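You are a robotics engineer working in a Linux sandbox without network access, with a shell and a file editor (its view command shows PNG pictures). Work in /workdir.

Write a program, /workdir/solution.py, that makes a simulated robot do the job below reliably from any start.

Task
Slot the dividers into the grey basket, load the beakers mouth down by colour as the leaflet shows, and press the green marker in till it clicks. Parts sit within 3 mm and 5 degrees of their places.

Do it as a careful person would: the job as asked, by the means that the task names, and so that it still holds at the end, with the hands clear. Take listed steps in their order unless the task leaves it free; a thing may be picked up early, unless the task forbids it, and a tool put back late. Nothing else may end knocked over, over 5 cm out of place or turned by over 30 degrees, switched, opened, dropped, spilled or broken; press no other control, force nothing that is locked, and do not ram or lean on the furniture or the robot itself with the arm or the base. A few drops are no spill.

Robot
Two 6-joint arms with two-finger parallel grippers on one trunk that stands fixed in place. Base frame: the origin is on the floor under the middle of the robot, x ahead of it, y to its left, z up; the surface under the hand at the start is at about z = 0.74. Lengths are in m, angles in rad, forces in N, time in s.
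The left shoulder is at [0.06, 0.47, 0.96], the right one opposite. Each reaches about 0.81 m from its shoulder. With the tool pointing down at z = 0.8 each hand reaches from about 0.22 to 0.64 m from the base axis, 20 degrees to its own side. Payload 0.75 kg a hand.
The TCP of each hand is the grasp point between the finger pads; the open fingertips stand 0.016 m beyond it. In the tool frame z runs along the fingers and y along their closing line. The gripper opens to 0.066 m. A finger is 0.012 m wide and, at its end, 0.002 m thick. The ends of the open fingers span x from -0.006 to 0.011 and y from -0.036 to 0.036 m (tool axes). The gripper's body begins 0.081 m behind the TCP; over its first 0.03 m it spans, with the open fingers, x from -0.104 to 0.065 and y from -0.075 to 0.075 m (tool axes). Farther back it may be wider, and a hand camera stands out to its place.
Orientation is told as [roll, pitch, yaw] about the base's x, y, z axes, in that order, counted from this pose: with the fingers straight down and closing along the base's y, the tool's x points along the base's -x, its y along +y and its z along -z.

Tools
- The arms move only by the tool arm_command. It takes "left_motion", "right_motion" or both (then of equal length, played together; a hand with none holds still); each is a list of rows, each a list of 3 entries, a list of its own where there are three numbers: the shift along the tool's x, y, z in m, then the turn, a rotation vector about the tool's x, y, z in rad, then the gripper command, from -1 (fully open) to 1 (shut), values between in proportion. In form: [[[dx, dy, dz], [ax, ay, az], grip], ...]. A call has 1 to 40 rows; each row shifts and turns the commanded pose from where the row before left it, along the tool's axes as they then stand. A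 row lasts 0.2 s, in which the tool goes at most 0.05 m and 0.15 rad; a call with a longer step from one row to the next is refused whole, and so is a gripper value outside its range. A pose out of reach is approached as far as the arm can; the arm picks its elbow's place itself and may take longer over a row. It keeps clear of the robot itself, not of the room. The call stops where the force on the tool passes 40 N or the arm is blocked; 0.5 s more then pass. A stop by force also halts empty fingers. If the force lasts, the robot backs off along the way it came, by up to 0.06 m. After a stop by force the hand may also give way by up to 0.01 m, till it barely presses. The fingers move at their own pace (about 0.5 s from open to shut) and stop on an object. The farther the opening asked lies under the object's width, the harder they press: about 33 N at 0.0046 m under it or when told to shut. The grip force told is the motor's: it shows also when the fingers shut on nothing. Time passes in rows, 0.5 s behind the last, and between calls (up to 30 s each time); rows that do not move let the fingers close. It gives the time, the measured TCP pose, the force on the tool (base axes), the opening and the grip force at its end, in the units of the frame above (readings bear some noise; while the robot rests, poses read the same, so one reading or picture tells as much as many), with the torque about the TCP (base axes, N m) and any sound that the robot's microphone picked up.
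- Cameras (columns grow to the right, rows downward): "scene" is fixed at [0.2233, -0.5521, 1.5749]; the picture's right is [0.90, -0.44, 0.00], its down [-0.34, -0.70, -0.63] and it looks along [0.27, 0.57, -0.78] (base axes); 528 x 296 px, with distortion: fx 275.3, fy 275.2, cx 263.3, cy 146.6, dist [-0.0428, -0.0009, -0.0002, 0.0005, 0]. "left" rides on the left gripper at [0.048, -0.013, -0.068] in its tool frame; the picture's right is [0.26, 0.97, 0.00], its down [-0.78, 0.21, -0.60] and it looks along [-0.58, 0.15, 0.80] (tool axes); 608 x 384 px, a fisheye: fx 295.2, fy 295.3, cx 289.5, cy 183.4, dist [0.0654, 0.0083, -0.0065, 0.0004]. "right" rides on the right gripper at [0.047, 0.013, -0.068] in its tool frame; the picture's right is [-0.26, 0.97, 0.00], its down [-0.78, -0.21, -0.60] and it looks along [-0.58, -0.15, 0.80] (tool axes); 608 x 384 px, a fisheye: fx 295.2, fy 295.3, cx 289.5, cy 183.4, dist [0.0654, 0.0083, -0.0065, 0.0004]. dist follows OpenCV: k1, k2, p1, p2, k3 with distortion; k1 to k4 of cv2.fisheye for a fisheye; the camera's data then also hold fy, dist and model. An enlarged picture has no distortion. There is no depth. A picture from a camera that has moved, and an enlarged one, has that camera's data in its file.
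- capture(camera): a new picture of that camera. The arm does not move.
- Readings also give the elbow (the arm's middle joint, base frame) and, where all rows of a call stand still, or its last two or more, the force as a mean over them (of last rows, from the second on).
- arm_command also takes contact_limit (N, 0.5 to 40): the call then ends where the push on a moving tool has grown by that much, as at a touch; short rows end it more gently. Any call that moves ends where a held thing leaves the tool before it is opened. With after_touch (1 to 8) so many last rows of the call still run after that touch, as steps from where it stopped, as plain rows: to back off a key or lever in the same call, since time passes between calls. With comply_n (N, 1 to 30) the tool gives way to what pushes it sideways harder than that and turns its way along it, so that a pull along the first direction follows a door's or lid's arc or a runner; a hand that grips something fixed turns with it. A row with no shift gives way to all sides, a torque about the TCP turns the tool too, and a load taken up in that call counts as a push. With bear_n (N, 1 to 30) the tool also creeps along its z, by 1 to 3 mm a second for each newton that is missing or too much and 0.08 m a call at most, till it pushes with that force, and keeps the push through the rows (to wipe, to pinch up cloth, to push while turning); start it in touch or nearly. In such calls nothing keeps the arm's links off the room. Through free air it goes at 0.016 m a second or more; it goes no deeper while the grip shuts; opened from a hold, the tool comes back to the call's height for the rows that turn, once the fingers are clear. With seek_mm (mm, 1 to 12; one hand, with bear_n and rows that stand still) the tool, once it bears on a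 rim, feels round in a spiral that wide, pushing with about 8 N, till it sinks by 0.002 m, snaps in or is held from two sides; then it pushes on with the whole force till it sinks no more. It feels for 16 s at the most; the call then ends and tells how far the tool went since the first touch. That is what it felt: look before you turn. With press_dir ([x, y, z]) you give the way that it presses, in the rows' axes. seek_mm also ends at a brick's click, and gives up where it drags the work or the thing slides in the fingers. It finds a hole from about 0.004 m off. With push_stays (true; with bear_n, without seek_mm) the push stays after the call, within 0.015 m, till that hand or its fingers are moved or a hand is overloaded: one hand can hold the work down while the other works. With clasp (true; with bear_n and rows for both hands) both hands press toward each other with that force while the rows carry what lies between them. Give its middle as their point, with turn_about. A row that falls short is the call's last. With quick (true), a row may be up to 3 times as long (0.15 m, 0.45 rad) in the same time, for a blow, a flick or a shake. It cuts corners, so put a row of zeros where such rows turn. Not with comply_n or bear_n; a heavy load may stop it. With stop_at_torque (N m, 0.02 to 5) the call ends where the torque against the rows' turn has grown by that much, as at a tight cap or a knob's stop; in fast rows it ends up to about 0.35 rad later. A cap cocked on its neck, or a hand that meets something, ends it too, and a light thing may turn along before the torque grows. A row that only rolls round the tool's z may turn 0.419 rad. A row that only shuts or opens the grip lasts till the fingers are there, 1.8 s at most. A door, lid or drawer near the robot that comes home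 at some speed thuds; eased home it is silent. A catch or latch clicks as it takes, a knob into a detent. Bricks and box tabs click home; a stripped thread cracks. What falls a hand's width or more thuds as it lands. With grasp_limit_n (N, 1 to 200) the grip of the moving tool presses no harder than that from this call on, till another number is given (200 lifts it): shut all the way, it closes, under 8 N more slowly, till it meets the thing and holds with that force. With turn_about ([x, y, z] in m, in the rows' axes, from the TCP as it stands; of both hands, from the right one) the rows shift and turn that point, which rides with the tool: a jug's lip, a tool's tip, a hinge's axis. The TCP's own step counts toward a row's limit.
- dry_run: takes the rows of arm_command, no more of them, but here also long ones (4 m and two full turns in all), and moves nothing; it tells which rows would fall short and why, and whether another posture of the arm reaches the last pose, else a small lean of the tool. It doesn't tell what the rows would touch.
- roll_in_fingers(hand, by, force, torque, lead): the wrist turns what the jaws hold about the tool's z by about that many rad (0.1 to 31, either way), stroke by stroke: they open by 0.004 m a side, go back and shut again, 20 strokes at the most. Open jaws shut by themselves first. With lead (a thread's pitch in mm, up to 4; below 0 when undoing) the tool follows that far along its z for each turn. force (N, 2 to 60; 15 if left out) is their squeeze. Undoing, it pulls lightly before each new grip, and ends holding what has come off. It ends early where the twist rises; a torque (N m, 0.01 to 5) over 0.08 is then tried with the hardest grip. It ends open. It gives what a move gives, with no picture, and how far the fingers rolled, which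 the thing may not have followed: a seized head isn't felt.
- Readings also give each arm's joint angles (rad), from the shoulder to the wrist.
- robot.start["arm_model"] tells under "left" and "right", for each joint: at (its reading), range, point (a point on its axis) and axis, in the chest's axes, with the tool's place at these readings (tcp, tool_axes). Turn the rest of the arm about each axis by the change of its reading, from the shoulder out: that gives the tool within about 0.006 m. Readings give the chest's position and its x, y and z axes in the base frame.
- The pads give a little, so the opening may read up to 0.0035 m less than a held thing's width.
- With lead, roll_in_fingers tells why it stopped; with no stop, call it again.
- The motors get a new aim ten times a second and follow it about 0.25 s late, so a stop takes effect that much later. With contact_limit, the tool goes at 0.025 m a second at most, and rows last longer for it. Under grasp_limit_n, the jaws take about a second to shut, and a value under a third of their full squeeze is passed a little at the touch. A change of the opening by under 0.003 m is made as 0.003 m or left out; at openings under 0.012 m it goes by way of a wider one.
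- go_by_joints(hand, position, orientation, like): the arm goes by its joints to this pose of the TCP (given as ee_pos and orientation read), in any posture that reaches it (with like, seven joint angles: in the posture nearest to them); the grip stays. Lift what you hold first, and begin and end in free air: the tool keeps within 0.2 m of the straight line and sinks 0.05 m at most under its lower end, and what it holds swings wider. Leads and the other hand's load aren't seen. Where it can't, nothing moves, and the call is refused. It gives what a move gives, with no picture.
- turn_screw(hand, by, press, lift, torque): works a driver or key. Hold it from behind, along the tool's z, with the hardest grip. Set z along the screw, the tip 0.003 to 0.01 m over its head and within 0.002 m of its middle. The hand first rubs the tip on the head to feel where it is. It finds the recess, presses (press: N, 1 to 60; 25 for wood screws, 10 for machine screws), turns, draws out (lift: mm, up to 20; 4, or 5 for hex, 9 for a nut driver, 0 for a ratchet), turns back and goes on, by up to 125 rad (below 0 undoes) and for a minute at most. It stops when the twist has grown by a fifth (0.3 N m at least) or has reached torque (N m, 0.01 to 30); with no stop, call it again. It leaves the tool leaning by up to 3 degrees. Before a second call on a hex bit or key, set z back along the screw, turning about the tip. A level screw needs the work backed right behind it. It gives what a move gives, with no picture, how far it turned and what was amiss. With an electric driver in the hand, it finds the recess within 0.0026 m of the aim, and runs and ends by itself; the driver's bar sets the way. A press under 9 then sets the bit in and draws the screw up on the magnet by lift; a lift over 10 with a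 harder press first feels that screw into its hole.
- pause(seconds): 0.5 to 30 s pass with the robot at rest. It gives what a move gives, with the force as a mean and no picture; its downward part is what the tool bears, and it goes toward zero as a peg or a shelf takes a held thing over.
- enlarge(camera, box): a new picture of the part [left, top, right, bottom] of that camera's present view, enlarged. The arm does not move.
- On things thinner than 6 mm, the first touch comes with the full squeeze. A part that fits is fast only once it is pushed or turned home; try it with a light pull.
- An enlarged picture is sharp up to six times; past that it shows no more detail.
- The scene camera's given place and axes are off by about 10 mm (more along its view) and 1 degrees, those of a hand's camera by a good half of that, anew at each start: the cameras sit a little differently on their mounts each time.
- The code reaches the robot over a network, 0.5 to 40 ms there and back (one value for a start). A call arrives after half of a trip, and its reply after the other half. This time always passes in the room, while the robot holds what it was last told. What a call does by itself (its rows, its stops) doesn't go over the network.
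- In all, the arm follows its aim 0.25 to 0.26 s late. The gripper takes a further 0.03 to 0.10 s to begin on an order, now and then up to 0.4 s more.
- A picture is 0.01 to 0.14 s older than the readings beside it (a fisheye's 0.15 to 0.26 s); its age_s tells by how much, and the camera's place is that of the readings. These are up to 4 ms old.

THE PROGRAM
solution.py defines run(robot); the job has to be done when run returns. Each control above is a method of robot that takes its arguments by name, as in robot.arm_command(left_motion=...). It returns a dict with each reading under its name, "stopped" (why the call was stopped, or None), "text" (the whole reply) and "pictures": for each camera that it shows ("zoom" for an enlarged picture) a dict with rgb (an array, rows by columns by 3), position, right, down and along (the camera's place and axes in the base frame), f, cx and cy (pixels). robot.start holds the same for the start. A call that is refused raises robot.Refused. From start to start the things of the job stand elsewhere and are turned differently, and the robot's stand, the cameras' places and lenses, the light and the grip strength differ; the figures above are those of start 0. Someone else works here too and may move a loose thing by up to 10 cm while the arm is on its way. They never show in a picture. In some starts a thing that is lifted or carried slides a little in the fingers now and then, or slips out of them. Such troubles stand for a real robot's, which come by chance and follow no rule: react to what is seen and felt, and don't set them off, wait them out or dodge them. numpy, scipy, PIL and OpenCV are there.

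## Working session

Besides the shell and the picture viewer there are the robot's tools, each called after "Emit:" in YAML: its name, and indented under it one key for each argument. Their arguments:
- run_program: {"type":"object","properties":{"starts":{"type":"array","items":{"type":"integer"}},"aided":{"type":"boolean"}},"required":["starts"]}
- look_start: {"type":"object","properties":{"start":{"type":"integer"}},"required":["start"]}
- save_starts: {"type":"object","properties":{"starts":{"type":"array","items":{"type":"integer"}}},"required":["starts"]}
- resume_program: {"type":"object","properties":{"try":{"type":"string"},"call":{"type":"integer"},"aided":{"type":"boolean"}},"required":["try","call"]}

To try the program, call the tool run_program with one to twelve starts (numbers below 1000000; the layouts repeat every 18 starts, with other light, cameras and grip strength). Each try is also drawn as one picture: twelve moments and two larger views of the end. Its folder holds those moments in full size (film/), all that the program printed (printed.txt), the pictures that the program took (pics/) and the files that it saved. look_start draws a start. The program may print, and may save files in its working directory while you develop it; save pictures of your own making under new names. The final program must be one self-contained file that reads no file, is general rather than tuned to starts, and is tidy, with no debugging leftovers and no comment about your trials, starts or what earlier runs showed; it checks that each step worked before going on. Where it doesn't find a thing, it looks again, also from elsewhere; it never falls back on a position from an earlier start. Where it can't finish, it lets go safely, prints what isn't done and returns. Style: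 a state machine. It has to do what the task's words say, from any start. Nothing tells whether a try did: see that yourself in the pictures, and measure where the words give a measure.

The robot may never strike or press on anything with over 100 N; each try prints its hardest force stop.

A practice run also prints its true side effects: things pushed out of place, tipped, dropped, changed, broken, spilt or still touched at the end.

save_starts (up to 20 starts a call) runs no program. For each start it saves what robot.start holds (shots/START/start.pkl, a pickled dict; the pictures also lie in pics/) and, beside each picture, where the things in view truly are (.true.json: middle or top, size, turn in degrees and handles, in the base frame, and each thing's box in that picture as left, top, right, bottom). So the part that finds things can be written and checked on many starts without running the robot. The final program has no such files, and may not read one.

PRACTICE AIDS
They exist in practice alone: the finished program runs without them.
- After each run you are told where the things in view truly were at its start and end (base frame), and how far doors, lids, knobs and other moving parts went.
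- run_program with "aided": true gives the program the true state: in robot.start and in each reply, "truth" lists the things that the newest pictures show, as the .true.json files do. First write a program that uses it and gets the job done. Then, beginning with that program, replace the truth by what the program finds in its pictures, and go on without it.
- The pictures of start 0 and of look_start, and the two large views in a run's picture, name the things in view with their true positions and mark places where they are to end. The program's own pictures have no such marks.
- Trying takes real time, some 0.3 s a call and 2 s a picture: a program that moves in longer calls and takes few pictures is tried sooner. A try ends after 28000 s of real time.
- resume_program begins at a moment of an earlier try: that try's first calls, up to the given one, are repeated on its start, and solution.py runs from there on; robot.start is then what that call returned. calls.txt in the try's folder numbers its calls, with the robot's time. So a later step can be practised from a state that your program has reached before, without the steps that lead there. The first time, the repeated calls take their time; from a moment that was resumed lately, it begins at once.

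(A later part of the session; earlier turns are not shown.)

```bash
cd /workdir && sed -n 1470,1900p solution.py
```

```text
            arm.offsets, arm.mount = x[:6], small_pose(x[6:]) @ arm.finger_mount


# ----------------------------------------------------------------------------------------------
# Planning
# ----------------------------------------------------------------------------------------------

# A finger's cross-sections in the tool's frame: z, its span along x and how far it stands out from the pad.
FINGER_SECTIONS = ((0.016, -0.004, 0.008, 0.0025), (0.002, -0.007, 0.011, 0.008), (-0.012, -0.011, 0.015, 0.014),
                   (-0.025, -0.016, 0.023, 0.019), (-0.037, -0.020, 0.027, 0.024), (-0.06, -0.026, 0.022, 0.03))
HAND_BODY = np.array([(x, y, z) for x, z in ((0.055, -0.063), (0.065, -0.077)) for y in np.linspace(-0.04, 0.04, 5)]
                     + [(x, y, -0.081) for x in (-0.033, 0, 0.033) for y in np.linspace(-0.075, 0.075, 7)]
                     + [(x, y, -0.097) for x in (-0.104, -0.07) for y in (-0.028, 0, 0.028)])
WRIST = np.vstack([0.048 * heading(np.arange(8) * np.pi / 4) + z * UP for z in (-0.125, -0.16, -0.195)])
TALLEST = TABLE + FLOOR + BEAKER_PROFILE[-1][1]
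BODY_FRONT = 0.165
RELAY_COST = 3.0
SLANT_GRASPS = ((0.072, np.arange(20) * 0.1), (0.05, np.arange(7, 22) * 0.1), (0.03, np.arange(12, 32, 2) * 0.1))
BASKET_LEEWAY = (0.042, 0.42)
RUN_UP = 0.015

# Where the basket may be dragged: how far from where it stood, which way, and by what angle it is turned.
BASKET_SHIFTS = np.array([(length, way, angle) for length in (0, 0.022, BASKET_LEEWAY[0], 0.07, 0.1, 0.14)
                          for way in np.arange(16 if length else 1) * np.pi / 8
                          for angle in np.arange(-4, 5) * BASKET_LEEWAY[1] / 4])


class Seat:
    """The place of one part, in the basket's frame."""

    def __init__(self, name, T):
        self.name, self.T = name, T

    def error(self, part, basket):
        """How far the part's middle is from its place here, and by what angle it is turned from that."""
        T = inverse(basket.T @ self.T) @ part.T
        spin = 0 if isinstance(part, Round) else wrap(yaw_of(T), np.pi)
        return np.linalg.norm(apply(T, part.middle) - part.middle), np.hypot(lean_of(T), spin)

    def holds(self, part, basket):
        """Whether a part sits here. The margin for errors of measuring shrinks as it is set anew, and once the marker is in."""
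        margin = 0.0001 if basket.marked else max(0.0011 - 0.0002 * part.settings, 0.0001)
        tolerance = 0.003 - margin, 0.06
        return part.name == self.name and not part.unfinished and all(np.less(self.error(part, basket), tolerance))


SEATS = ([Seat('black divider', flat_pose(0, k * CELL_PITCH[1], 0, FLOOR)) for k in (0.5, -0.5)]
         + [Seat('white divider', flat_pose(k * CELL_PITCH[0], 0, np.pi / 2, FLOOR)) for k in (0.5, -0.5)]
         + [Seat(colour + ' beaker', flat_pose(*(CELL_PITCH * [column, row]), 0, FLOOR))
            for colour, row in (('blue', 1), ('yellow', 0), ('red', -1)) for column in (-1, 0, 1)]
         + [Seat('green marker', shift(SOCKET))])


class Move:
    """One carry: the tool's pose in the part's frame, and the part's poses where it is taken and where it goes.

    It ends in a seat or on the table, and is final if the part is to stay there.
    """

    def __init__(self, arm, part, grasp, start, end, seat=None, final=False):
        self.arm, self.part, self.grasp, self.start, self.end = arm, part, grasp, start, end
        self.seat, self.final, self.opening, self.width = seat, final, part.opening, part.width
        if isinstance(part, Round):
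            self.width = 2 * part.radius(apply(grasp, PINCH)[2])


def hand_points(gap):
    fingers = [(x, side * (gap / 2 + y), z) for z, back, front, thick in FINGER_SECTIONS
               for x in np.linspace(back, front, 3) for y in (thick / 6, thick / 2, thick) for side in (-1, 1)]
    return np.vstack([fingers, HAND_BODY, WRIST])


def hand_room(poses, gap, obstacles):
    """How far the hand stays from the table, the robot's body and the obstacles at each of some poses."""
    points = apply_each(poses, hand_points(gap))
    room = np.minimum(points[..., 2] - TABLE, points[..., 0] - BODY_FRONT)
    for part in obstacles:
        corners = part.corners(0.025)
        near = np.all((points > corners.min(0)) & (points < corners.max(0)), -1)
        room[near] = np.minimum(room[near], part.clearance(points[near]))
    return room.min(1)


def shortfall(value, wanted):
    return np.maximum(1 - value / wanted, 0) ** 2


def stance_costs(arm, poses, gap, obstacles, spare=0.0):
    """How awkward it is to work at each of an array of tool poses: more so after mishaps there, infinitely if impossible."""
    slack = np.minimum(arm.chain.slack(poses) - spare, arm.chain.slack(shift(0, 0, 0.055) @ poses))
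    roll, bend, spin = arm.chain.posture(poses)
    tilt = np.arccos(np.clip(-poses[..., 2, 2], -1, 1))
    possible, room = (slack >= 0) & (tilt < 1.02), np.zeros(slack.shape)
    room[possible] = hand_room(poses[possible], gap, obstacles)
    cost = ((tilt / 0.5) ** 2 + 0.1 * spin ** 2 + 0.5 * roll ** 2 + shortfall(bend, 0.8)
            + 0.8 * shortfall(slack, 0.025) + 1.5 * shortfall(slack, 0.008) + 3 * shortfall(room, 0.012))
    for mishap in arm.mishaps:
        cost += np.linalg.norm((poses - mishap) / [1, 1, 1, 0.1], axis=(-2, -1)) < 0.3
    return np.where(room > 0.0025, cost, np.inf)


class Stances:
    """The best way for an arm to hold a part at a pose, for each of some grasps."""

    def __init__(self, arm, part, T, obstacles, grasps=None, spare=0.0):
        self.arm, self.part = arm, part
        self.grasps = np.array([tool_pose(part.pinch, 0, tilt) for tilt in part.tilts] if grasps is None else grasps)
        turned = np.array([T @ turn(angle) for angle in part.turns])
        costs = stance_costs(arm, turned @ self.grasps[:, None], part.opening, [p for p in obstacles if p is not part], spare)
        self.cost, self.poses = costs.min(1), turned[costs.argmin(1)]

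    def cost_to(self, end):
        return np.min(self.cost + end.cost)

    def move_to(self, end, seat, final):
        k = np.argmin(self.cost + end.cost)
        return Move(self.arm, self.part, self.grasps[k], self.poses[k], end.poses[k], seat, final)


def needed_tilt(arm, points):
    """About how far the hand must be tilted to reach some points."""
    distance = np.linalg.norm((points - arm.chain.shoulder)[..., :2], axis=-1)
    return np.arcsin(np.clip((distance - 0.582) / WRIST_TO_TCP, 0, 1))


@functools.cache
def seat_grasps(seat):
    """Tool poses in the basket's frame that hold a divider in its seat, or the marker beside the loaded beakers."""
    kind = Divider if 'divider' in seat.name else Marker
    poses = np.array([seat.T @ turn(angle) @ tool_pose(kind.pinch, 0, tilt) for tilt in kind.tilts for angle in kind.turns])
    basket = flat_pose(0.5, 0, 0)
    load = [Beaker('red', basket @ other.T) for other in SEATS if 'beaker' in other.name and kind is Marker]
    return poses[hand_room(basket @ poses, kind.opening, load + [Basket(basket)]) > 0.003]


def wall_grasps():
    """Tool poses in the basket's frame, and openings, that pinch the top of a wall or the boss."""
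    x, y = BASKET_HALF - WALL / 2
    spots = ([(side * x, along, np.pi / 2, 0.024) for side in (-1, 1) for along in (-0.07, 0, 0.07)]
             + [(along, side * y, 0, 0.024) for side in (-1, 1) for along in (-0.075, 0.075)]
             + [(0, y, 0, 0.024), (0, SOCKET[1] - 0.002, np.pi / 2, 0.048)])
    return [(np.array([tool_pose(np.array([x, y, RIM - 0.008]), yaw + back, tilt)
                       for back in (0, np.pi) for tilt in np.arange(-2, 7) * 0.1]), gap) for x, y, yaw, gap in spots]


class Planner:
    """Chooses which hand takes which part where, and where the basket should stand for that."""

    def __init__(self, scene):
        self.scene = scene

    def stances(self, arm, part, T, grasps=None):
        spare = 0.006 if isinstance(part, Marker) else 0.0
        return Stances(arm, part, T, self.scene.parts, grasps, spare)

    def takes(self, arm, part):
        """Ways to take a part where it is; a divider just out of reach is taken with a slight lean."""
        T = part.T
        stances = self.stances(arm, part, T)
        if isinstance(part, Divider) and stances.cost.min() > 3:
            side = np.sign(apply(inverse(T), arm.chain.shoulder)[1])
            for lean in np.arange(1, 10) * 0.03:
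                leant = self.stances(arm, part, T @ about(part.pinch, pose(rot([-side * lean, 0, 0]))))
                better = leant.cost + 20 * lean < stances.cost
                stances.cost[better], stances.poses[better] = leant.cost[better] + 20 * lean, leant.poses[better]
        return stances

    def stops(self, beaker, count):
        """Places to stand a beaker for a while: empty cells and spots on the bare table. Pairs of pose and seat."""
        scene = self.scene
        cells = [(scene.basket.T @ seat.T, seat) for seat in SEATS if 'beaker' in seat.name]
        trodden = np.array(scene.trodden)[:, 1]
        grid = np.array([(x, y, TABLE + 0.01) for x in np.arange(0.24, 0.5, 0.02)
                         for y in np.arange(trodden.min(), trodden.max() + 0.01, 0.02)])
        room = np.min([other.clearance(grid) for other in scene.parts if other is not beaker], 0)
        score = np.linalg.norm(grid[:, :2] - [0.33, 0], axis=1) + 0.3 * shortfall(room, 0.09)
        score[(room < 0.055) | (scene.inset(grid) < 0.05)] = np.inf
        spots = best_apart(np.array([flat_pose(x, y, 0) for x, y, _ in grid]), -score, count, 0.035)
        return [cell for cell in cells if not scene.occupant(cell[0], beaker)] + [(T, None) for T in spots]

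    def next_move(self, parts, seats):
        """The first carry of the easiest way to bring parts to seats, with a stop on the way if need be."""
        scene, sample = self.scene, parts[0]
        takes = {(arm, part): self.takes(arm, part) for arm in scene.arms for part in parts}
        puts = {(arm, part, seat): self.stances(arm, part, scene.basket.T @ seat.T)
                for arm in scene.arms for part in parts for seat in seats}
        stops = [({arm: Stances(arm, sample, T, scene.parts) for arm in scene.arms}, cell)
                 for T, cell in (self.stops(None, 6) if isinstance(sample, Beaker) else [])]

        def best_way(part, seat):
            ways = [(takes[arm, part].cost_to(puts[arm, part, seat]), takes[arm, part], puts[arm, part, seat], seat, True)
                    for arm in scene.arms]
            ways += [(RELAY_COST + takes[first, part].cost_to(stop[first]) + stop[second].cost_to(puts[second, part, seat]),
                      takes[first, part], stop[first], cell, False)
                     for stop, cell in stops for first, second in itertools.product(scene.arms, repeat=2) if cell is not seat]
            cost, take, *rest = min(ways, key=lambda way: way[0])
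            return cost, take.move_to(*rest)

        def urgency(pair):
            part, seat = pair
            return part.settings > 0 and ways[pair][1].final, not ways[pair][1].final, self.depth(seat)

        ways = {(part, seat): best_way(part, seat) for part in parts for seat in seats}
        count = min(len(parts), len(seats))
        pairings = [list(zip(some, chosen)) for some in itertools.permutations(parts, count)
                    for chosen in itertools.combinations(seats, count)]
        pairs = min(pairings, key=lambda pairs: sum(min(ways[pair][0], 100) for pair in pairs))
        possible = [pair for pair in pairs if np.isfinite(ways[pair][0])
                    and not (isinstance(sample, Beaker) and scene.occupant(ways[pair][1].end, pair[0]))]
        return ways[max(possible, key=urgency)][1] if possible else None

    def slant_stances(self, arm, beaker, T, without=()):
        """Ways to hold a beaker at a pose, at any angle to its axis, from which the open hand can rise past it."""
        grasps = [tool_pose(height * UP, 0, tilt) @ shift(0.004 * UP)
                  for height, tilts in SLANT_GRASPS for tilt in np.r_[tilts, -tilts]]
        passed = [Beaker(beaker.colour, shift(-depth * UP) @ T) for depth in (0, 0.015, 0.03, 0.045)]
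        return Stances(arm, beaker, T, [part for part in self.scene.parts if part not in without] + passed, grasps)

    def righting_move(self, beaker):
        """The first carry of the easiest way to stand a fallen beaker up; it may have to be laid another way round first."""
        arms, spots = self.scene.arms, [T for T, cell in self.stops(beaker, 6) if not cell]
        stands = [self.slant_stances(arm, beaker, T) for arm in arms for T in spots]

        def cheapest(takes, puts):
            ways = [(take.cost_to(put), take, put) for take in takes for put in puts if take.arm is put.arm]
            return min(ways, key=lambda way: way[0], default=(np.inf, None, None))

        takes = [self.slant_stances(arm, beaker, beaker.T) for arm in arms]
        ways = [cheapest(takes, stands)]
        for spot, angle in itertools.product(spots[:3], np.arange(12) * np.pi / 6) if ways[0][0] > 12 else ():
            laid = [self.slant_stances(arm, beaker, spot @ turn(angle) @ beaker.on_its_side) for arm in arms]
            cost, take, put = cheapest(takes, laid)
            ways.append((cost + RELAY_COST + cheapest(laid, stands)[0], take, put))
        cost, take, put = min(ways, key=lambda way: way[0])
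        return take.move_to(put, None, False) if np.isfinite(cost) else None

    def take_cost(self, beaker, without=()):
        """How awkward it would be to take a fallen beaker if some parts were not there."""
        return min(self.slant_stances(arm, beaker, beaker.T, without).cost.min() for arm in self.scene.arms)

    def freeing_move(self, beaker):
        """A move that makes room for a hand round a fallen beaker: a neighbour is carried off, or the basket dragged away."""
        scene = self.scene
        near = [part for part in scene.things
                if isinstance(part, Beaker) and not part.toppled and beaker.clearance(part.place) < 0.13]
        if np.isinf(self.take_cost(beaker, near)):
            return None if scene.in_basket(beaker) else self.parting_move(beaker, near)
        near.sort(key=lambda part: (self.take_cost(beaker, [part]) + 2 * scene.in_basket(part), beaker.clearance(part.place)))
        for part in near:
            spots = [T for T, cell in self.stops(part, 25) if not cell and beaker.clearance(T[:3, 3]) > 0.14]
            for T, arm in itertools.product(spots, scene.arms):
                take, put = self.stances(arm, part, part.T), self.stances(arm, part, T)
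                if np.isfinite(take.cost_to(put)):
                    return take.move_to(put, None, False)
        return None

    def parting_move(self, beaker, neighbours):
        """A drag of the basket, within its leeway, after which only its neighbours could hem a fallen beaker in."""
        scene, start, rings = self.scene, self.scene.basket.T, apply(beaker.T, beaker.rings)
        goals, efforts = self.basket_goals()
        costs, room = np.full(len(goals), np.inf), scene.basket.clearance(rings).min()
        for k in np.flatnonzero(efforts < 1):
            if scene.basket.clearance(apply(start @ inverse(goals[k]), rings)).min() > room + 0.01 and self.clear_way(goals[k]):
                scene.shift_base(scene.basket, goals[k])
                costs[k] = self.take_cost(beaker, neighbours) + 10 * efforts[k]
                scene.shift_base(scene.basket, start)
        return self.best_drag(goals, costs, np.inf)

    def press_move(self, marker):
        """The easiest stance that has the shut fingers' edge flat on the seated marker and little twist on the forearm."""
        seat, others = self.scene.basket.T @ SEATS[-1].T, [part for part in self.scene.parts if part is not marker]
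        grasps = np.array([turn(yaw) @ shift(marker.height * UP) @ pose(rot([lean, 0, 0]) @ TOOL_DOWN)
                           @ shift(-FINGERTIP - [0, np.clip(0.04 * lean, -0.002, 0.002), 0])
                           for yaw in marker.turns for lean in np.arange(-12, 13) * 0.05])
        facing_away = 0.3 * grasps[:, 1, 0]
        costs = np.array([stance_costs(arm, seat @ grasps, 0, others, 0.006) + 6 * arm.chain.posture(seat @ grasps)[0] ** 2
                          + facing_away for arm in self.scene.arms])
        side, k = np.unravel_index(costs.argmin(), costs.shape)
        return Move(self.scene.arms[side], marker, grasps[k], seat, seat, SEATS[-1], True) if np.isfinite(costs.min()) else None

    def berth(self, arm, T, liked):
        """The pose T for the part in a hand, turned the way that suits the hand, or None if no way will do."""
        part, grasp = arm.load, inverse(arm.hold)
        obstacles = [other for other in self.scene.parts if other is not part]
        nearest = max((T @ turn(angle) for angle in part.turns), key=lambda turned: turned[:3, 0] @ liked[:3, 0])
        tool = nearest @ grasp
        if arm.chain.slack(tool) > -part.overreach and hand_room(tool[None], part.opening, obstacles)[0] > -0.002:
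            return nearest
        stances = Stances(arm, part, T, obstacles, [grasp])
        return stances.poses[0] if np.isfinite(stances.cost[0]) else None

    def move_on(self, arm, seats):
        """Where the part that a hand holds can go: to one of the seats, or else to a stop. A divider may be tipped for it."""
        scene, part = self.scene, arm.load
        tips = np.arange(-8, 9) * 0.06 if isinstance(part, Divider) else np.zeros(1)
        grasps = [inverse(arm.hold) @ about(PINCH, pose(rot([0, tip, 0]))) for tip in tips]
        places = [(scene.basket.T @ seat.T, seat, True) for seat in sorted(seats, key=self.depth, reverse=True)
                  if seat.name == part.name]
        if isinstance(part, Beaker):
            places = [place for place in places if not scene.occupant(place[0], part)]
            places += [(T, cell, False) for T, cell in self.stops(part, 25)]
        for T, *rest in places:
            stances = Stances(arm, part, T, scene.parts, grasps)
            k = np.argmin(stances.cost + 0.5 * (tips != 0) + np.abs(tips))
            if np.isfinite(stances.cost[k]):
                return Move(arm, part, stances.grasps[k], part.T, stances.poses[k], *rest)
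        return None

    def depth(self, seat):
        """How far a seat lies from the nearer shoulder; the far ones are filled first."""
        return min(np.linalg.norm(apply(self.scene.basket.T, seat.T[:3, 3]) - arm.chain.shoulder) for arm in self.scene.arms)

    def strains(self, baskets, seats):
        """How hard the seats are to reach with the basket at each of some poses; above 1 it is better moved."""
        left, worst = self.scene.left.chain, np.zeros(len(baskets))
        for seat in seats:
            if 'beaker' in seat.name:
                strain = np.min([needed_tilt(arm, (baskets @ seat.T)[:, :3, 3]) for arm in self.scene.arms], 0) / 0.55
            else:
                poses = baskets[:, None] @ seat_grasps(seat)
                slack = np.minimum(left.slack(poses) - 0.008, left.slack(shift(0, 0, 0.055) @ poses) - 0.002)
                tilt = np.arccos(np.clip(-poses[..., 2, 2], -1, 1))
                strain = np.where(slack > 0, tilt / 0.5 + 0.5 * shortfall(slack, 0.015), 3 - 5 * np.maximum(slack, -0.2)).min(1)
            worst = np.maximum(worst, strain)
        return worst

    def basket_move(self, seats, least):
        """A drag that brings the seats into easier reach, if their strain is above least and there is one."""
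        now = self.strains(self.scene.basket.T[None], seats)[0]
        if now <= least:
            return None
        goals, efforts = self.basket_goals()
        return self.best_drag(goals, np.maximum(self.strains(goals, seats), 0.6) + efforts, now - 0.1)

    def basket_goals(self):
        """The poses to which the basket might be dragged, and how unwelcome each drag is."""
        home = self.scene.basket_home
        goals = np.array([shift(length * heading(way)) @ home @ turn(angle) for length, way, angle in BASKET_SHIFTS])
        beyond, moves = BASKET_SHIFTS[:, 0] / BASKET_LEEWAY[0], inverse(self.scene.basket.T) @ goals
        lengths, angles = np.linalg.norm(moves[:, :2, 3], axis=1), np.abs(moves[:, 1, 0])
        efforts = 2 * lengths + 0.3 * angles + (beyond > 1.01) * (0.8 + 0.2 * beyond)
        return goals, np.where(lengths + 0.12 * angles < 0.008, np.inf, efforts)

    def best_drag(self, goals, costs, most):
        """The drag to the cheapest of some goals that can be had for less than the cost most, if there is one."""
        goals = goals[np.argsort(costs)[:np.sum(costs < most)]]
        return next(filter(None, map(self.drag_to, filter(self.clear_way, goals))), None)

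    def basket_return(self):
        """A push with the open fingertips against a wall that brings the basket nearer to where it stood, if there is one."""
        scene, start, ways = self.scene, self.scene.basket.T, [(np.inf, None)]
        others = [part for part in scene.parts if part is not scene.basket]
        outside = [part for part in others if not scene.in_basket(part)]
        for arm, yaw in itertools.product(scene.arms, np.arange(4) * np.pi / 2):
            length = heading(yaw) @ apply(inverse(start), scene.basket_home[:3, 3]) - 0.008
            goal, touch = start @ shift(length * heading(yaw)), (RIM - 0.014) * UP - heading(yaw) * [*(BASKET_HALF + 0.008), 0]
            if length > 0.005 and self.clear_way(goal):
                grasps = np.array([tool_pose(touch, yaw, tilt) for tilt in np.arange(3, 8) * 0.1])
                costs = (stance_costs(arm, start @ shift(-RUN_UP * heading(yaw)) @ grasps, OPEN_GAP, others, 0.005)
                         + stance_costs(arm, goal @ grasps, OPEN_GAP, outside, 0.005))
                ways.append((costs.min() - 100 * length, Move(arm, scene.basket, grasps[costs.argmin()], start, goal)))
        return min(ways, key=lambda way: way[0])[1]

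    def clear_way(self, goal):
        """Whether the basket can slide to a pose without meeting anything, going farther back than it has been or overhanging."""
        scene, start = self.scene, self.scene.basket.T
        outline = Edges()
        outline.rectangle([0, 0, 0.01], [BASKET_HALF[0], 0, 0], [0, BASKET_HALF[1], 0], 0.02, UP)
        outline = np.vstack([outline.point, box_corners([[*-BASKET_HALF, 0.01], [*BASKET_HALF, 0.01]]), box_corners(BOSS)])
        points = np.array([apply(between(start, goal, share), outline) for share in np.linspace(0, 1, 5)])
        inset, back = scene.inset(points).min(1), max(apply(T, outline)[:, 0].max() for T in (start, scene.basket_home))
        if points[..., 0].max() > back + 0.002 or inset.min() < min(0, inset[0] - 0.001):
            return False
        for part in scene.parts:
            if part is not scene.basket and not scene.in_basket(part):
                room = part.clearance(points).min(1) - (0.022 if isinstance(part, Marker) else 0)
                if room.min() < min(0.012, room[0] - 0.001):
                    return False
        return True

    def drag_to(self, goal):
        scene, best, lowest = self.scene, None, np.inf
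        outside = [part for part in scene.parts if part is not scene.basket and not scene.in_basket(part)]
        inside = [part for part in scene.parts if scene.in_basket(part)]
        for arm, (grasps, gap) in itertools.product([arm for arm in scene.arms if not arm.holds], wall_grasps()):
            costs = (stance_costs(arm, scene.basket.T @ grasps, gap, outside + inside, 0.005)
                     + stance_costs(arm, goal @ grasps, gap, outside, 0.005))
            spins = [arm.chain.posture(T @ grasps)[2] for T in (scene.basket.T, goal)]
            costs[np.abs(spins[0] - spins[1]) > 2] = np.inf
            if costs.min() < lowest:
                best, lowest = Move(arm, scene.basket, grasps[costs.argmin()], scene.basket.T, goal), costs.min()
                best.opening, best.width = gap, gap - 0.0175
        return best


# ----------------------------------------------------------------------------------------------
# Looking at the table
# ----------------------------------------------------------------------------------------------

SAFE_HEIGHT = 0.96
BEAKER_COLOURS = ('blue', 'yellow', 'red')

# Ways to look at a point: the camera's distance, the hand's yaw against the point's bearing, and its tilt.
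VANTAGES = np.array(list(itertools.product(np.arange(0.16, 0.5, 0.02), np.arange(-12, 13) * 0.15, np.arange(-3, 11) * 0.1)))
CALIBRATION_VANTAGES = ((0.36, 0, 0), (0.30, 0.7, 0.2), (0.27, 1.5, 0), (0.32, 0, 0.45), (0.28, -1.4, 0.1), (0.26, -0.7, 0),
                        (0.32, 0.3, 0.2), (0.32, -1.0, 0.3), (0.34, 1.1, 0.3))
SCAN_SPOTS = np.array([(x, y, TABLE + 0.04) for y in (-0.29, -0.08, 0.14, 0.34, 0.54) for x in (0.37, 0.57)])


class Scene:
    """The two arms, and what their cameras have found on the table."""

    def __init__(self, robot):
        self.sounds = []
        self.arms = self.left, self.right = [Arm(robot, side, self.sounds) for side in ('left', 'right')]
        self.basket, self.basket_home, self.stand, self.things = Basket(np.eye(4)), None, None, []
        self.front, self.trodden = None, []

    @property
    def parts(self):
        return [self.basket] + self.things + [self.stand] * (self.stand is not None)

    def named(self, name):
        return [part for part in self.things if part.name == name]

    def other(self, arm):
        return self.right if arm is self.left else self.left

    def nearer_arm(self, point):
        return self.left if point[1] > 0 else self.right
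```

```bash
cd /workdir && sed -n 1900,2300p solution.py
```

```text
    def is_held(self, part):
        return any(arm.load is part for arm in self.arms)

    def over_basket(self, point):
        x, y, _ = apply(inverse(self.basket.T), point)
        least = BOSS[0, 1] if abs(x) < BOSS[1, 0] else -BASKET_HALF[1]
        return abs(x) < BASKET_HALF[0] and least < y < BASKET_HALF[1]

    def in_basket(self, part):
        return part in self.things and not self.is_held(part) and self.over_basket(part.place)

    def on_stand(self, part):
        return (self.stand is not None and isinstance(part, Divider) and not self.is_held(part)
                and self.stand.clearance(part.place) < 0.005)

    def occupant(self, T, other_than=None):
        """The beaker or marker that leaves no room for a beaker at the pose T, if there is one."""
        return next((part for part in self.things if isinstance(part, Round) and part is not other_than
                     and np.linalg.norm((part.place - T[:3, 3])[:2]) < 0.03 + part.radius(0)), None)

    def inset(self, points):
        """How far points lie behind the table's front edge."""
        return apply(inverse(self.front), points)[..., 0]

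    def basket_strayed(self):
        """Whether the robot has left the basket too far from where it stood, by its body's middle or that of the whole."""
        middles = np.array([[0, 0, 0], [0, (BOSS[0, 1] + BASKET_HALF[1]) / 2, 0]])
        return np.linalg.norm(apply(self.basket.T, middles) - apply(self.basket_home, middles), axis=1).max() > 0.047

    def shift_base(self, base, T):
        """Gives the basket or the stand a new pose; what it bears goes along."""
        for part in list(filter(self.in_basket if base is self.basket else self.on_stand, self.things)):
            part.T = T @ inverse(base.T) @ part.T
        base.T = T

    # -- Moving about ---------------------------------------------------------------------------

    def rise(self, arm):
        if arm.tool[2, 3] < SAFE_HEIGHT - 0.012:
            arm.hoist(arm.tool, SAFE_HEIGHT - arm.tool[2, 3], 0.016)

    def apart(self, arm, poses):
        """The room that an arm would leave to the other one at each of some poses."""
        other = self.other(arm)
        balls = arm.chain.bulk(poses)[..., None, :] - other.chain.bulk(other.tool)
        return np.linalg.norm(balls, axis=-1).min((-1, -2)) - 0.09

    def travel(self, arm, T, height=0.0):
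        """Goes to some height above the pose T, by way of the safe height unless it is nearly there."""
        goal = arm.above(T, height)
        miss = arm.miss(goal)
        if np.hypot(*miss[:2]) < 0.025 and np.linalg.norm(miss[3:]) < 0.3:
            return arm.line(goal)
        self.rise(arm)
        arm.swing(arm.above(T, max(height, SAFE_HEIGHT - T[2, 3])))
        if goal[2, 3] < SAFE_HEIGHT - 0.003:
            arm.hoist(T, height, 0.016)

    def park(self, arm):
        """Takes an arm out of the way; the other one goes first if it bars the way."""
        if np.linalg.norm(arm.miss(arm.rest)[:3]) > 0.04:
            if self.apart(arm, arm.arc(arm.rest)).min() < 0.03:
                self.travel(self.other(arm), self.other(arm).rest)
            self.travel(arm, arm.rest)

    def vantages(self, arm, target):
        """The tool's poses for all ways to look at a point, and which of them are in reach and clear of everything."""
        distance, yaw, tilt = VANTAGES.T
        x, y, _ = target - arm.chain.shoulder
        R = rot(np.outer(yaw + np.arctan2(y, x), UP)) @ rot(np.outer(tilt, [0, -1, 0])) @ TOOL_DOWN
        sight = unit(arm.mount[:3, 2] - 0.3 * arm.mount[:3, 1])
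        poses = np.tile(np.eye(4), (len(R), 1, 1))
        poses[:, :3, :3], poses[:, :3, 3] = R, target - distance[:, None] * (R @ sight) - R @ arm.mount[:3, 3]
        free = (poses[:, 2, 3] > 0.90) & (poses[:, 0, 3] < 0.6) & (self.apart(arm, poses) > 0.07)
        return poses, free & (arm.chain.slack(poses) > 0.008)

    def take_vantage(self, arm, poses, costs):
        """Goes to the best of some poses to which the way is free, and opens the fingers if they are empty."""
        if not arm.load and arm.grip > -1:
            self.rise(arm)
            arm.grip = -1.0
        for k in np.argsort(costs)[:np.isfinite(costs).sum()]:
            if self.apart(arm, arm.arc(poses[k])).min() > 0.05:
                return self.travel(arm, poses[k])
        raise Trouble(f'the {arm.side} arm has no place to look from')

    def aim(self, arm, target, distance, yaw=0.0, tilt=0.0):
        """Points the camera at a target, as nearly in the given way as can be."""
        poses, possible = self.vantages(arm, target)
        costs = (((VANTAGES - [distance, yaw, tilt]) / [0.05, 0.4, 0.2]) ** 2).sum(1)
        self.take_vantage(arm, poses, np.where(possible, costs, np.inf))

    def aim_across(self, arm, plate, slant):
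        """Points the camera at the face of an upright plate, from some angle above the level."""
        poses, possible = self.vantages(arm, plate[:3, 3])
        eyes = unit(apply(inverse(plate), (poses @ arm.mount)[:, :3, 3]))
        distance, yaw, _ = VANTAGES.T
        costs = ((eyes[:, 0] / 0.3) ** 2 + ((np.arcsin(eyes[:, 2]) - slant) / 0.15) ** 2 + ((distance - 0.28) / 0.1) ** 2
                 + 0.3 * yaw ** 2)
        self.take_vantage(arm, poses, np.where(possible, costs, np.inf))

    def look(self, arm, points=None):
        """A picture from a hand's camera with both hands masked."""
        view, other = arm.look(points), self.other(arm)
        into = inverse(view.pose) @ other.tool
        block_fingers(view, inverse(into), other.gap)
        view.block(view.outline(apply(into, np.vstack([HAND_BODY, HAND_BODY[::3] - 0.12 * UP]))))
        return view

    # -- Calibration ----------------------------------------------------------------------------

    def find_mount(self, arm):
        """Fits the camera's mount to the open fingers, against several backgrounds if need be."""
        fits = []
        arm.set_gap(OPEN_GAP)
        for yaw, height in ((0, 0.07), (0.9, 0.03), (-0.9, 0.03), (1.8, 0.09), (-1.8, 0.09)):
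            self.travel(arm, tool_pose(arm.chain.shoulder + [0.34, 0, height], yaw, 0.2))
            view = arm.look()
            view.blocked[:] = 0
            fits.append(fit_mount(view, arm.told_mount, arm.gap))
            if sum(fit.match > 0.88 for fit in fits) >= 2:
                break
        best, second = sorted(fits, key=lambda fit: -fit.match)[:2]
        if best.match < 0.6:
            raise Trouble(f'the {arm.side} camera does not show its fingers')
        arm.mount = arm.finger_mount = inverse(between(best.T, second.T, 0.5 * (second.match > 0.8)))

    def search_basket(self, arm):
        """Looks for the basket round its last pose; gives the view that shows it and the fit."""
        for x, y, yaw in ((0, 0, 0), (0, 0.1, 0.5), (0, -0.1, -0.5), (0.08, 0, -0.9), (-0.1, 0, 0.9)):
            self.aim(arm, self.basket.place + [x, y, 0], 0.38, yaw)
            view = self.look(arm)
            fit = self.hunt_basket(view)
            if Basket.good(fit):
                return view, fit
        raise Trouble('the basket is not to be seen')

    def hunt_basket(self, view):
        """Fits the basket, with what it holds, wherever a view shows it; it is taken to be less than half turned round."""
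        before, fits = self.basket.T, []
        for T in [before] + Basket.candidates(view):
            self.shift_base(self.basket, T if (inverse(before) @ T)[0, 0] > 0 else T @ HALF_TURN)
            T, load = inverse(view.pose) @ self.basket.T, list(filter(self.in_basket, self.things))
            fits += [self.basket.fit(view, T, load, 0.024, 0.05), self.basket.fit_by_grid(view, T)]
        fit = best_fit(fit for fit in fits if fit.count >= Basket.least_count)
        if 0.45 < fit.match < 0.75:
            self.shift_base(self.basket, view.pose @ fit.T)
            closer = self.look(view.arm, self.basket.corners(0.01))
            fit = best_fit([fit, self.basket.fit(closer, fit.T, list(filter(self.in_basket, self.things)), 0.008)])
        self.shift_base(self.basket, before)
        return fit

    def calibrate_arm(self, arm, calibration, count):
        """Views the basket from several postures; gives the evidence that its boss is where it is thought to be."""
        evidence, missed = [], 0
        for vantage in CALIBRATION_VANTAGES:
            self.basket.T = calibration.basket
            self.aim(arm, self.basket.place, *vantage)
            view = self.look(arm)
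            fit = self.basket.fit(view, inverse(view.pose) @ self.basket.T, [], *calibration.doubt(view))
            if fit.match < 0.78:
                fit = best_fit([fit, self.hunt_basket(view)])
            if Basket.good(fit) and calibration.surprise(view, fit) < 8:
                calibration.add(view, fit)
                evidence.append(self.basket.boss_evidence(view, fit.T, []))
            else:
                missed += 1
            if len(evidence) == count:
                self.park(arm)
                return sum(evidence)
            if missed == 3:
                break
        raise Trouble(f'the {arm.side} arm could not be calibrated on the basket')

    def calibrate(self):
        """Calibrates both arms on the basket, which must stay where it is meanwhile."""
        self.basket = Basket(flat_pose(0.46, 0.08, 0))
        for arm in self.arms:
            self.park(arm)
        for arm in self.arms:
            if arm.finger_mount is arm.told_mount:
                self.find_mount(arm)
        view, fit = self.search_basket(self.left)
        calibration = Calibration(self.arms, view.pose @ fit.T)
        calibration.add(view, fit)
        rounds = (self.left, 6), (self.right, 6), (self.left, 1)
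        evidence = sum(self.calibrate_arm(arm, calibration, count) for arm, count in rounds)
        if abs(evidence) < 1:
            raise Trouble('the basket\'s boss is not to be seen')
        self.basket_home = calibration.basket if evidence > 0 else calibration.basket @ HALF_TURN
        self.basket = Basket(self.basket_home)
        self.basket.body += self.basket.boss

    def find_front(self):
        """Finds the table's front edge; failing that, the table is trusted no nearer than the basket stands."""
        lines = np.array([flat_pose(x, 0, yaw) for x in np.arange(0.1, 0.4, 0.004) for yaw in np.arange(-20, 21) * 0.01])
        lengths = np.zeros(len(lines))
        for looks, (yaw, arm) in enumerate(itertools.product((0.6, 0.0, -0.6), self.arms), 1):
            side = np.sign(arm.chain.shoulder[1])
            self.park(self.other(arm))
            self.aim(arm, np.array([0.29, 0.06 + 0.14 * side, TABLE]), 0.36, side * yaw)
            lengths += brink_lengths(self.look(arm), lines)
            if looks > 1 and lengths.max() > 0.4:
                self.front = lines[lengths.argmax()]
                return
        self.front = flat_pose(self.basket.corners()[:, 0].min(), 0, 0)

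    # -- Keeping track --------------------------------------------------------------------------

    def sight_basket(self, view, trust=1.0):
        """Fits the basket near its pose, and then takes the basket's word for the view's pose.

        The basket's pose takes up the share trust of a small difference; a large one needs a full view.
        """
        start = inverse(view.pose) @ self.basket.T
        fit = self.basket.fit(view, start, self.parts, 0.003, 0.004)
        if fit.count and fit.match < 0.72:
            closer = self.look(view.arm, self.basket.corners())
            near, far = (self.basket.fit(closer, start, self.parts, doubt, 0.004) for doubt in (0.003, 0.02))
            fit = far if far.match > near.match + 0.12 else near
        T = levelled(view.pose @ fit.T)
        moved = np.linalg.norm(apply(T, self.basket.rim) - apply(self.basket.T, self.basket.rim), axis=1).max() > 0.005
        if fit.count * (fit.match - 0.5) < 12 or (moved and not Basket.good(fit)):
            return False
        self.shift_base(self.basket, T if moved else between(self.basket.T, T, trust))
        view.pose, view.height_doubt = self.basket.T @ inverse(fit.T), 0.0007
        return True

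    def find_basket(self, arm):
        """Finds the basket again with a free hand, wherever it has got to."""
        self.park(self.other(arm))
        self.aim(arm, self.basket.place, 0.32)
        view = self.look(arm)
        if not self.sight_basket(view):
            view, fit = self.search_basket(arm)
            T = levelled(view.pose @ fit.T)
            self.basket_home = T @ inverse(self.basket.T) @ self.basket_home
            self.shift_base(self.basket, T)
            self.sight_basket(view)
        return view

    def stand_has_moved(self, view):
        """Whether a view misses the stand's outline where it should show enough of it."""
        fit = self.stand.locate(view, self.parts, 0.004)[1]
        return fit.match < 0.45 and len(self.stand.visible(view, fit.T, self.parts)) >= 12

    def sight(self, view, part, reach=0.006, lenience=0.0):
        """Fits a part that rests near its pose, and tells whether it is there."""
        before = part.T
        if part.toppled:
            fit = part.refine(view, inverse(view.pose) @ before, self.parts, [0.002] * 3 + [0.02, 0.02, 0.005], reach)
            part.T = view.pose @ fit.T
        else:
            T, fit = part.locate(view, self.parts, reach, *part.play, view.height_doubt)
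            part.T = flat_pose(*apply(T, part.pinch)[:2], yaw_of(T), before[2, 3])
        there = part.good(fit, lenience) and part.coloured(view, self.parts)[1] > 0.6
        if not there:
            part.T = before
        return there

    def sight_load(self, view, arm, free):
        """Fits the part in a hand, and corrects the hold by those of its shifts and turns that the view is trusted with."""
        part = arm.load
        T, fit = part.locate_held(view, self.parts, 0.0006)
        seen = arm.camera @ fit.T if view.arm is arm else T
        change = pose_vector(about(-part.pinch, inverse(part.T) @ seen))
        if part.good(fit):
            arm.bear(part, part.T @ about(part.pinch, small_pose(change * free)))
        return part.good(fit)

    def review(self, view):
        """Forgets the beakers and the marker where a view shows that they are gone, and takes in those that are new."""
        for part in list(self.things):
            if isinstance(part, Round) and not self.is_held(part) and not part.fixed and view.overlooks(part.place):
                seen, share = part.coloured(view, self.parts)
                if seen > 0.6 and share < 0.6 and not self.sight(view, part, 0.012):
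                    self.things.remove(part)
        found = [Beaker(colour, T) for colour in BEAKER_COLOURS for T in Beaker(colour, np.eye(4)).candidates(view, TABLE, 4)]
        if not self.named('green marker'):
            marker = Marker(self.basket.T @ shift(SOCKET + MARKER_STROKE * UP))
            if marker.coloured(view, self.parts)[1] > 0.6 and self.sight_in_socket(view, marker) is not None:
                self.things.append(marker)
            else:
                found += map(Marker, marker.candidates(view, TABLE + BLOCK_HEIGHT, 2))
        for part in sorted(found, key=lambda part: np.linalg.norm(part.place - view.pose[:3, 3])):
            known = self.named(part.name)
            if not view.overlooks(part.place) or any(other.clearance(part.place + part.middle) < 0.01 for other in known):
                continue
            if self.over_basket(part.place):
                part.T = shift(FLOOR * UP) @ part.T
            if self.sight(view, part, 0.012):
                self.take_in(part)

    def take_in(self, part):
        """Notes a part that has been found; what was thought to be in its place is not."""
        self.trodden.append(part.place)
        self.things = [other for other in self.things if self.is_held(other) or self.in_basket(other)
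                       or other.clearance(apply(part.T, part.middle)) > 0.008] + [part]

    def examine(self, beaker, arm):
        """Measures a beaker from above, from several places if need be, and forgets it if it is not there."""
        for arm, yaw in ((arm, 0), (self.other(arm), 0), (arm, 0.8)):
            self.park(self.other(arm))
            self.aim(arm, apply(beaker.T, beaker.middle), 0.26, yaw, -0.2)
            view = self.look(arm)
            if self.in_basket(beaker) and not self.sight_basket(view, 0.5):
                view = self.find_basket(arm)
                continue
            self.review(view)
            if beaker not in self.things or self.sight(view, beaker):
                return view
        self.things.remove(beaker)
        return view

    def sight_in_socket(self, view, marker):
        """How the marker is shifted and turned from its seat, about its middle, or None if a view does not show it there."""
        seat = inverse(view.pose) @ self.basket.T @ shift(SOCKET)
        fits = [marker.refine(view, seat @ shift(height * UP), self.parts, [0.0006, 0.0006, 0.004, 0.04, 0.04, 0.02], 0.003)
                for height in (0, MARKER_STROKE)]
        fit = best_fit(fits)
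        T = about(-marker.middle, inverse(seat) @ fit.T)
        return T if marker.good(fit) and np.hypot(*T[:2, 3]) < 0.004 else None

    def forget_stand(self):
        self.things, self.stand = [part for part in self.things if not self.on_stand(part)], None

    def read_stand(self, arm, near):
        """Looks at the stand from above, and at which divider is in which of its clips."""
        self.park(self.other(arm))
        for yaw in (0, 0.8, -0.8):
            self.aim(arm, near, 0.36, yaw, -0.2)
            view = self.look(arm)
            stand, match = Stand.find(view)
            if match > 0.84:
                self.forget_stand()
                self.stand, stock = stand, stand.stock(view)
                self.things += [part for part in stock if part.colour == 'black'
                                or part.good(part.locate(view, stock, 0.002, *part.play)[1])]
            if not stand or not self.lacks_dividers():
                return
            near = stand.place

    def lacks_dividers(self):
        return any('divider' in name for name in self.lacking())

    def lacking(self):
        """The names of the parts of which too few are known."""
        names = [seat.name for seat in SEATS]
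        return [name for name in dict.fromkeys(names) if len(self.named(name)) < names.count(name)]

    def study_stray(self, view, colour):
        """If a view shows a stray patch of a colour, looks at it from three sides and takes in the beaker that fits it."""
        beaker, sights = Beaker(colour, np.eye(4)), []
        patch = beaker.stray_patch(view, self.parts)
        if patch is None:
            return
        near = view.ground(patch.mean(0), TABLE + RIM / 2)
        arm = self.nearer_arm(near)
        self.park(self.other(arm))
        for yaw in (1.1, 0, -1.1):
            self.aim(arm, near, 0.28, yaw)
            view = self.look(arm)
            patch = beaker.stray_patch(view, self.parts)
            if patch is not None and np.linalg.norm(view.ground(patch.mean(0), near[2]) - near) < 0.08:
                sights.append((view, patch))
        if len(sights) < 2:
            return
        beaker.T, match = beaker.locate_fallen(sights, self.parts)
        if not beaker.toppled:
            beaker.T = levelled(beaker.T, TABLE + FLOOR * self.over_basket(beaker.place))
        if match > 0.6 and (beaker.toppled or self.sight(sights[1][0], beaker)):
            self.take_in(beaker)

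    def scan(self, near, yaw):
        """Looks over the table, beginning near a point, until all parts are found. Later scans also heed fallen beakers."""
        spots, stand_read, again = list(SCAN_SPOTS), False, bool(self.trodden)
        if again:
            spots.append(near)
        while spots and self.lacking():
            near = spots.pop(np.argmin([np.linalg.norm(spot - near) for spot in spots]))
            arm = self.nearer_arm(near)
            self.park(self.other(arm))
            self.aim(arm, near, 0.36, yaw)
            view = self.look(arm)
            for colour in BEAKER_COLOURS:
                if again and colour + ' beaker' in self.lacking():
                    self.study_stray(view, colour)
            self.review(view)
            if self.lacks_dividers() and not stand_read:
                stand, match = Stand.find(view)
                if match > 0.6:
                    self.read_stand(self.left, stand.place)
                    stand_read = self.stand is not None


# ----------------------------------------------------------------------------------------------
# The job
# ----------------------------------------------------------------------------------------------

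HOVER = TALLEST + 0.035
```

```bash
cd /workdir && sed -n 2300,2600p solution.py
```

```text
HOVER = TALLEST + 0.035
ALONG_PADS = np.array([1, 0, 1, 0, 1, 0])
ACROSS_PADS = np.array([0, 1, 0, 1, 0, 1])
MOST_TROUBLES = 12
MOST_DRAGS = 6
MOST_NUDGES = 4
MOST_CARRIES = 8
MOST_PRESSES = 8

# The height of the cap's middle over the point about which the marker leans, and how many times that the cap's top is.
CAP_ARM = 0.013
CAP_LEVER = 1.6


class State(enum.Enum):
    CALIBRATE = 'calibrate'
    SCAN = 'scan'
    CHOOSE = 'choose'
    PICK = 'pick'
    DRAG = 'drag'
    NUDGE = 'nudge'
    SLOT = 'slot'
    SET = 'set_down'
    INSERT = 'insert'
    PRESS = 'press'
    CHECK = 'check'
    INSPECT = 'inspect'
    RECOVER = 'recover'
    PUT_BACK = 'put_back'
    FINISH = 'finish'
    DONE = 'done'


CARRY = {Basket: State.DRAG, Divider: State.SLOT, Beaker: State.SET, Marker: State.INSERT}


def is_down(heights):
    """Whether a divider whose ends are seen at these heights stands on the basket's floor."""
    return heights.mean() < 0.003 and heights.max() < 0.005


class Job:
    """The state machine: each state is a method that gives the next state, and any trouble leads to RECOVER."""

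    def __init__(self, robot):
        self.robot, self.scene = robot, Scene(robot)
        self.planner = Planner(self.scene)
        self.move, self.inspected, self.counts = None, False, collections.Counter()
        self.last_seen = SCAN_SPOTS[0]

    def run(self):
        state = State.CALIBRATE
        while state is not State.DONE:
            try:
                state = getattr(self, state.value)()
            except Exception as trouble:
                print(f'{state.name.lower()}: {trouble}')
                self.counts['troubles in a row'] += 1
                if state is State.PICK or state in CARRY.values():
                    self.move.arm.mishaps.append((self.move.start if state is State.PICK else self.move.end) @ self.move.grasp)
                if state is State.FINISH:
                    state = State.DONE
                else:
                    state = State.RECOVER if self.counts['troubles in a row'] < MOST_TROUBLES else State.FINISH
        for seat in self.empty_seats():
            print(f'not done: a {seat.name} is not in its place')
        if self.scene.basket_home is not None and self.scene.basket_strayed():
            print('not done: the basket is not back where it stood')

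    def seated(self, part):
        return not self.scene.is_held(part) and any(seat.holds(part, self.scene.basket) for seat in SEATS)

    def empty_seats(self):
        things = [part for part in self.scene.things if not self.scene.is_held(part)]
        return [seat for seat in SEATS if not any(seat.holds(part, self.scene.basket) for part in things)]

    # -- Finding and choosing -------------------------------------------------------------------

    def calibrate(self):
        self.counts['calibrations'] += 1
        if self.counts['calibrations'] > 4:
            return State.FINISH
        self.scene.calibrate()
        self.scene.find_front()
        return State.SCAN

    def scan(self):
        self.counts['scans'] += 1
        self.scene.scan(self.last_seen, (0.0, 0.8, -0.8, 1.4)[(self.counts['scans'] - 1) % 4])
        return State.CHOOSE

    def choose(self):
        scene, empty = self.scene, self.empty_seats()
        holder = next((arm for arm in scene.arms if arm.holds), None)
        if not empty and scene.basket_strayed() and self.counts['nudges'] < MOST_NUDGES:
            self.move = self.planner.basket_return()
            if self.move:
                return State.NUDGE
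        before_marker = len(empty) == 1 and not holder
        if (not empty or before_marker) and not self.inspected:
            return State.INSPECT
        if not empty:
            return State.FINISH
        name = empty[0].name
        seats = [seat for seat in empty if seat.name == name]
        parts = [part for part in scene.named(name) if not self.seated(part)]
        if len(parts) < len(seats) and self.counts['scans'] < 4 and not holder:
            return State.SCAN
        self.counts['scans'] = 0
        if holder:
            self.move = self.planner.move_on(holder, empty)
            if self.move:
                return CARRY[type(self.move.part)]
        elif any(isinstance(part, Marker) and scene.in_basket(part) for part in parts):
            self.move = self.planner.press_move(parts[0])
            if self.move:
                return State.PRESS if self.counts['presses'] < MOST_PRESSES else State.FINISH
            parts = []
        self.move = self.next_move(empty, seats, [] if holder else parts)
        if not self.move or self.counts[self.move.part.name] > MOST_CARRIES * max(1, len(scene.named(self.move.part.name))):
            return State.PUT_BACK if holder else State.FINISH
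        return State.PICK

    def next_move(self, empty, seats, parts):
        """Stands a fallen beaker up, or brings the basket into reach, or else takes one of some parts towards its seats."""
        planner, standing = self.planner, [part for part in parts if not part.toppled]
        fallen = [part for part in self.scene.things if part.toppled and parts]
        move = next(filter(None, itertools.chain(map(planner.righting_move, fallen), map(planner.freeing_move, fallen))), None)
        if not move and self.counts['drags'] < MOST_DRAGS:
            stage = [seat for seat in empty if ('divider' in seat.name) == ('divider' in seats[0].name)]
            move = planner.basket_move(stage, 1.0 if self.counts['drags'] < 3 else 2.0)
        return move or (planner.next_move(standing, seats) if standing else None)

    # -- Taking ---------------------------------------------------------------------------------

    def confirm(self, arm, part):
        """Looks at a part from above it, and tells whether it is about where it was."""
        scene = self.scene
        view = scene.look(arm)
        if isinstance(part, Round):
            scene.review(view)
            shade = 0.15 * scene.in_basket(part)
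            there = part in scene.things
            there = there and (scene.sight(scene.look(arm, part.corners(0.012)), part, 0.009, shade) or part.toppled)
            if not there:
                self.mislay(part, arm)
        elif scene.on_stand(part):
            there = not scene.stand_has_moved(view)
            if not there:
                scene.forget_stand()
        else:
            there = scene.sight_basket(view)
            if not there:
                scene.find_basket(arm)
        return there

    def mislay(self, part, arm):
        """Forgets a part that is not where it was thought to be."""
        scene = self.scene
        inside = scene.in_basket(part)
        if part in scene.things:
            scene.things.remove(part)
        if inside:
            scene.review(scene.find_basket(arm))

    def pick(self):
        scene, move = self.scene, self.move
        arm, part, planned = move.arm, move.part, move.part.T
        self.last_seen = part.place
        self.counts[part.name] += 1
        scene.park(scene.other(arm))
        arm.set_gap(move.opening)
        goal = move.start @ move.grasp
        scene.travel(arm, goal, 0.06 if part.toppled else HOVER - apply(goal, PINCH)[2])
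        if not self.confirm(arm, part):
            arm.mishaps.append(goal)
            return State.CHOOSE
        pinch = apply(goal, PINCH)
        way = apply(part.T @ inverse(planned), pinch) - pinch
        if np.linalg.norm(way) > 0.008:
            return State.CHOOSE
        start = shift(way) @ about(pinch, turn(yaw_of(part.T @ inverse(planned)))) @ move.start
        goal = start @ move.grasp
        arm.hoist(goal, 0.03)
        arm.settle(arm.above(goal, 0.03), level=0.002, height=0.006, tries=3)
        arm.hoist(goal, 0, 0.01)
        if not arm.settle(goal) and np.linalg.norm(arm.miss(goal)[:3]) > 0.005:
            raise Trouble(f'the {arm.side} hand cannot get round the {part.name}')
        arm.set_gap(0, part.squeeze)
        if not max(move.width - 0.005, 0.0012) < arm.gap < move.width + 0.004:
            scene.things = [other for other in scene.things if other is not part]
            raise Trouble(f'the {arm.side} hand has missed the {part.name}')
        if part is not scene.basket:
            miss = pose_vector(inverse(arm.tool) @ goal)
            arm.bear(part, arm.tool @ small_pose(miss * ALONG_PADS) @ inverse(move.grasp))
            part.origin, self.inspected = start, False
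            arm.hoist(goal, 0.025, 0.007, free=False)
        return CARRY[type(part)]

    # -- Carrying and putting -------------------------------------------------------------------

    def drag(self):
        """Slides the basket, which the hand holds by a wall, to where its seats are in better reach."""
        scene, move = self.scene, self.move
        arm, grasp = move.arm, inverse(scene.basket.T) @ move.arm.tool
        self.counts['drags'] += 1
        try:
            arm.line(move.end @ grasp, 0.004, free=False)
            arm.relax()
        finally:
            scene.shift_base(scene.basket, levelled(arm.tool @ inverse(grasp)))
        arm.set_gap(move.opening)
        scene.find_basket(arm)
        return State.CHOOSE

    def nudge(self):
        """Pushes the loaded basket back towards where it stood, in one brisk stroke so that it does not judder."""
        scene, move = self.scene, self.move
        arm, back = move.arm, shift(RUN_UP * unit((move.start - move.end)[:3, 3]))
        ready = back @ move.start @ move.grasp
        self.counts['nudges'] += 1
        scene.park(scene.other(arm))
        scene.rise(arm)
        arm.set_gap(OPEN_GAP)
        scene.travel(arm, ready, HOVER - apply(ready, PINCH)[2])
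        if not self.confirm(arm, scene.basket) or np.linalg.norm(scene.basket.place - move.start[:3, 3]) > 0.005:
            return State.CHOOSE
        arm.hoist(ready, 0, 0.01)
        arm.settle(ready, level=0.002, tries=3)
        self.inspected = False
        arm.line(move.end @ move.grasp, free=False)
        scene.shift_base(scene.basket, levelled(arm.tool @ inverse(move.grasp)))
        arm.line(back @ arm.tool, 0.005, free=False)
        scene.find_basket(arm)
        return State.CHOOSE

    def goal(self):
        """The tool's pose that has the held part at its destination."""
        move = self.move
        end = self.planner.berth(move.arm, self.scene.basket.T @ move.seat.T if move.seat else move.end, move.end)
        if end is None:
            return self.leaning_goal()
        move.end = end
        return end @ inverse(move.arm.hold)

    def leaning_goal(self):
        """The planned stance, shifted so that a beaker which has tipped a little in the fingers just touches the table."""
        move, planned = self.move, self.move.end @ self.move.grasp
        T = planned @ move.arm.hold
        if move.seat or lean_of(inverse(move.end) @ T) > 0.2:
            raise Trouble(f'the {move.part.name} cannot be put down as it is held')
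        wanted, rings = apply(move.end, move.part.rings), apply(T, move.part.rings)
        return shift(*(wanted - rings).mean(0)[:2], wanted[:, 2].min() - rings[:, 2].min()) @ planned

    def feet(self):
        return apply(self.move.arm.hold, self.move.part.feet)

    def look_down(self):
        """A picture from the carrying hand. The basket is placed anew by it, or else by one from the watching hand."""
        scene, arm = self.scene, self.move.arm
        view, trust = scene.look(arm), 0.0 if isinstance(self.move.part, Beaker) else 1.0
        if self.move.seat and not scene.sight_basket(view, trust) and not scene.sight_basket(scene.look(scene.other(arm)), 0):
            raise Trouble('the basket is not where it was')
        return view

    def post_watcher(self):
        """Has the other hand watch a seat from the side; after trouble, from elsewhere."""
        scene, move = self.scene, self.move
        watcher, aside = scene.other(move.arm), (0, 1, -1)[self.counts['troubles in a row'] % 3]
        if isinstance(move.part, Divider):
            scene.aim_across(watcher, move.end @ shift(0.045 * UP) @ turn(0.3 * aside), 0.6)
        elif move.seat:
            scene.aim(watcher, (move.end[:3, 3] + scene.basket.place) / 2 + 0.04 * UP, 0.34, 0.7 * aside, 0.2)

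    def bring(self):
        """Carries the part to above its destination."""
        scene, move = self.scene, self.move
        goal = move.end @ move.grasp
        scene.park(scene.other(move.arm))
        scene.travel(move.arm, goal, TALLEST + 0.02 - move.end[2, 3] - move.part.feet[:, 2].min())
        self.post_watcher()
        return self.look_down()

    def measure_load(self, view):
        """Measures how the part sits in the fingers, by a view from their own hand or else from the watching one."""
        scene, arm = self.scene, self.move.arm
        if not scene.sight_load(view, arm, ALONG_PADS + ACROSS_PADS) and self.move.seat:
            self.watch()

    def come_to(self, height, level):
        """Brings the part's feet to some height straight above their place."""
        arm, goal = self.move.arm, self.goal()
        arm.line(arm.above(goal, arm.tool[2, 3] - goal[2, 3]))
        arm.hoist(goal, height, 0.01)
        arm.settle(arm.above(goal, height), self.feet(), level)

    def let_go(self):
        arm, part = self.move.arm, self.move.part
        arm.set_gap(part.opening)
        part.T, part.unfinished = self.move.end, not self.move.final
        part.settings += 1
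```

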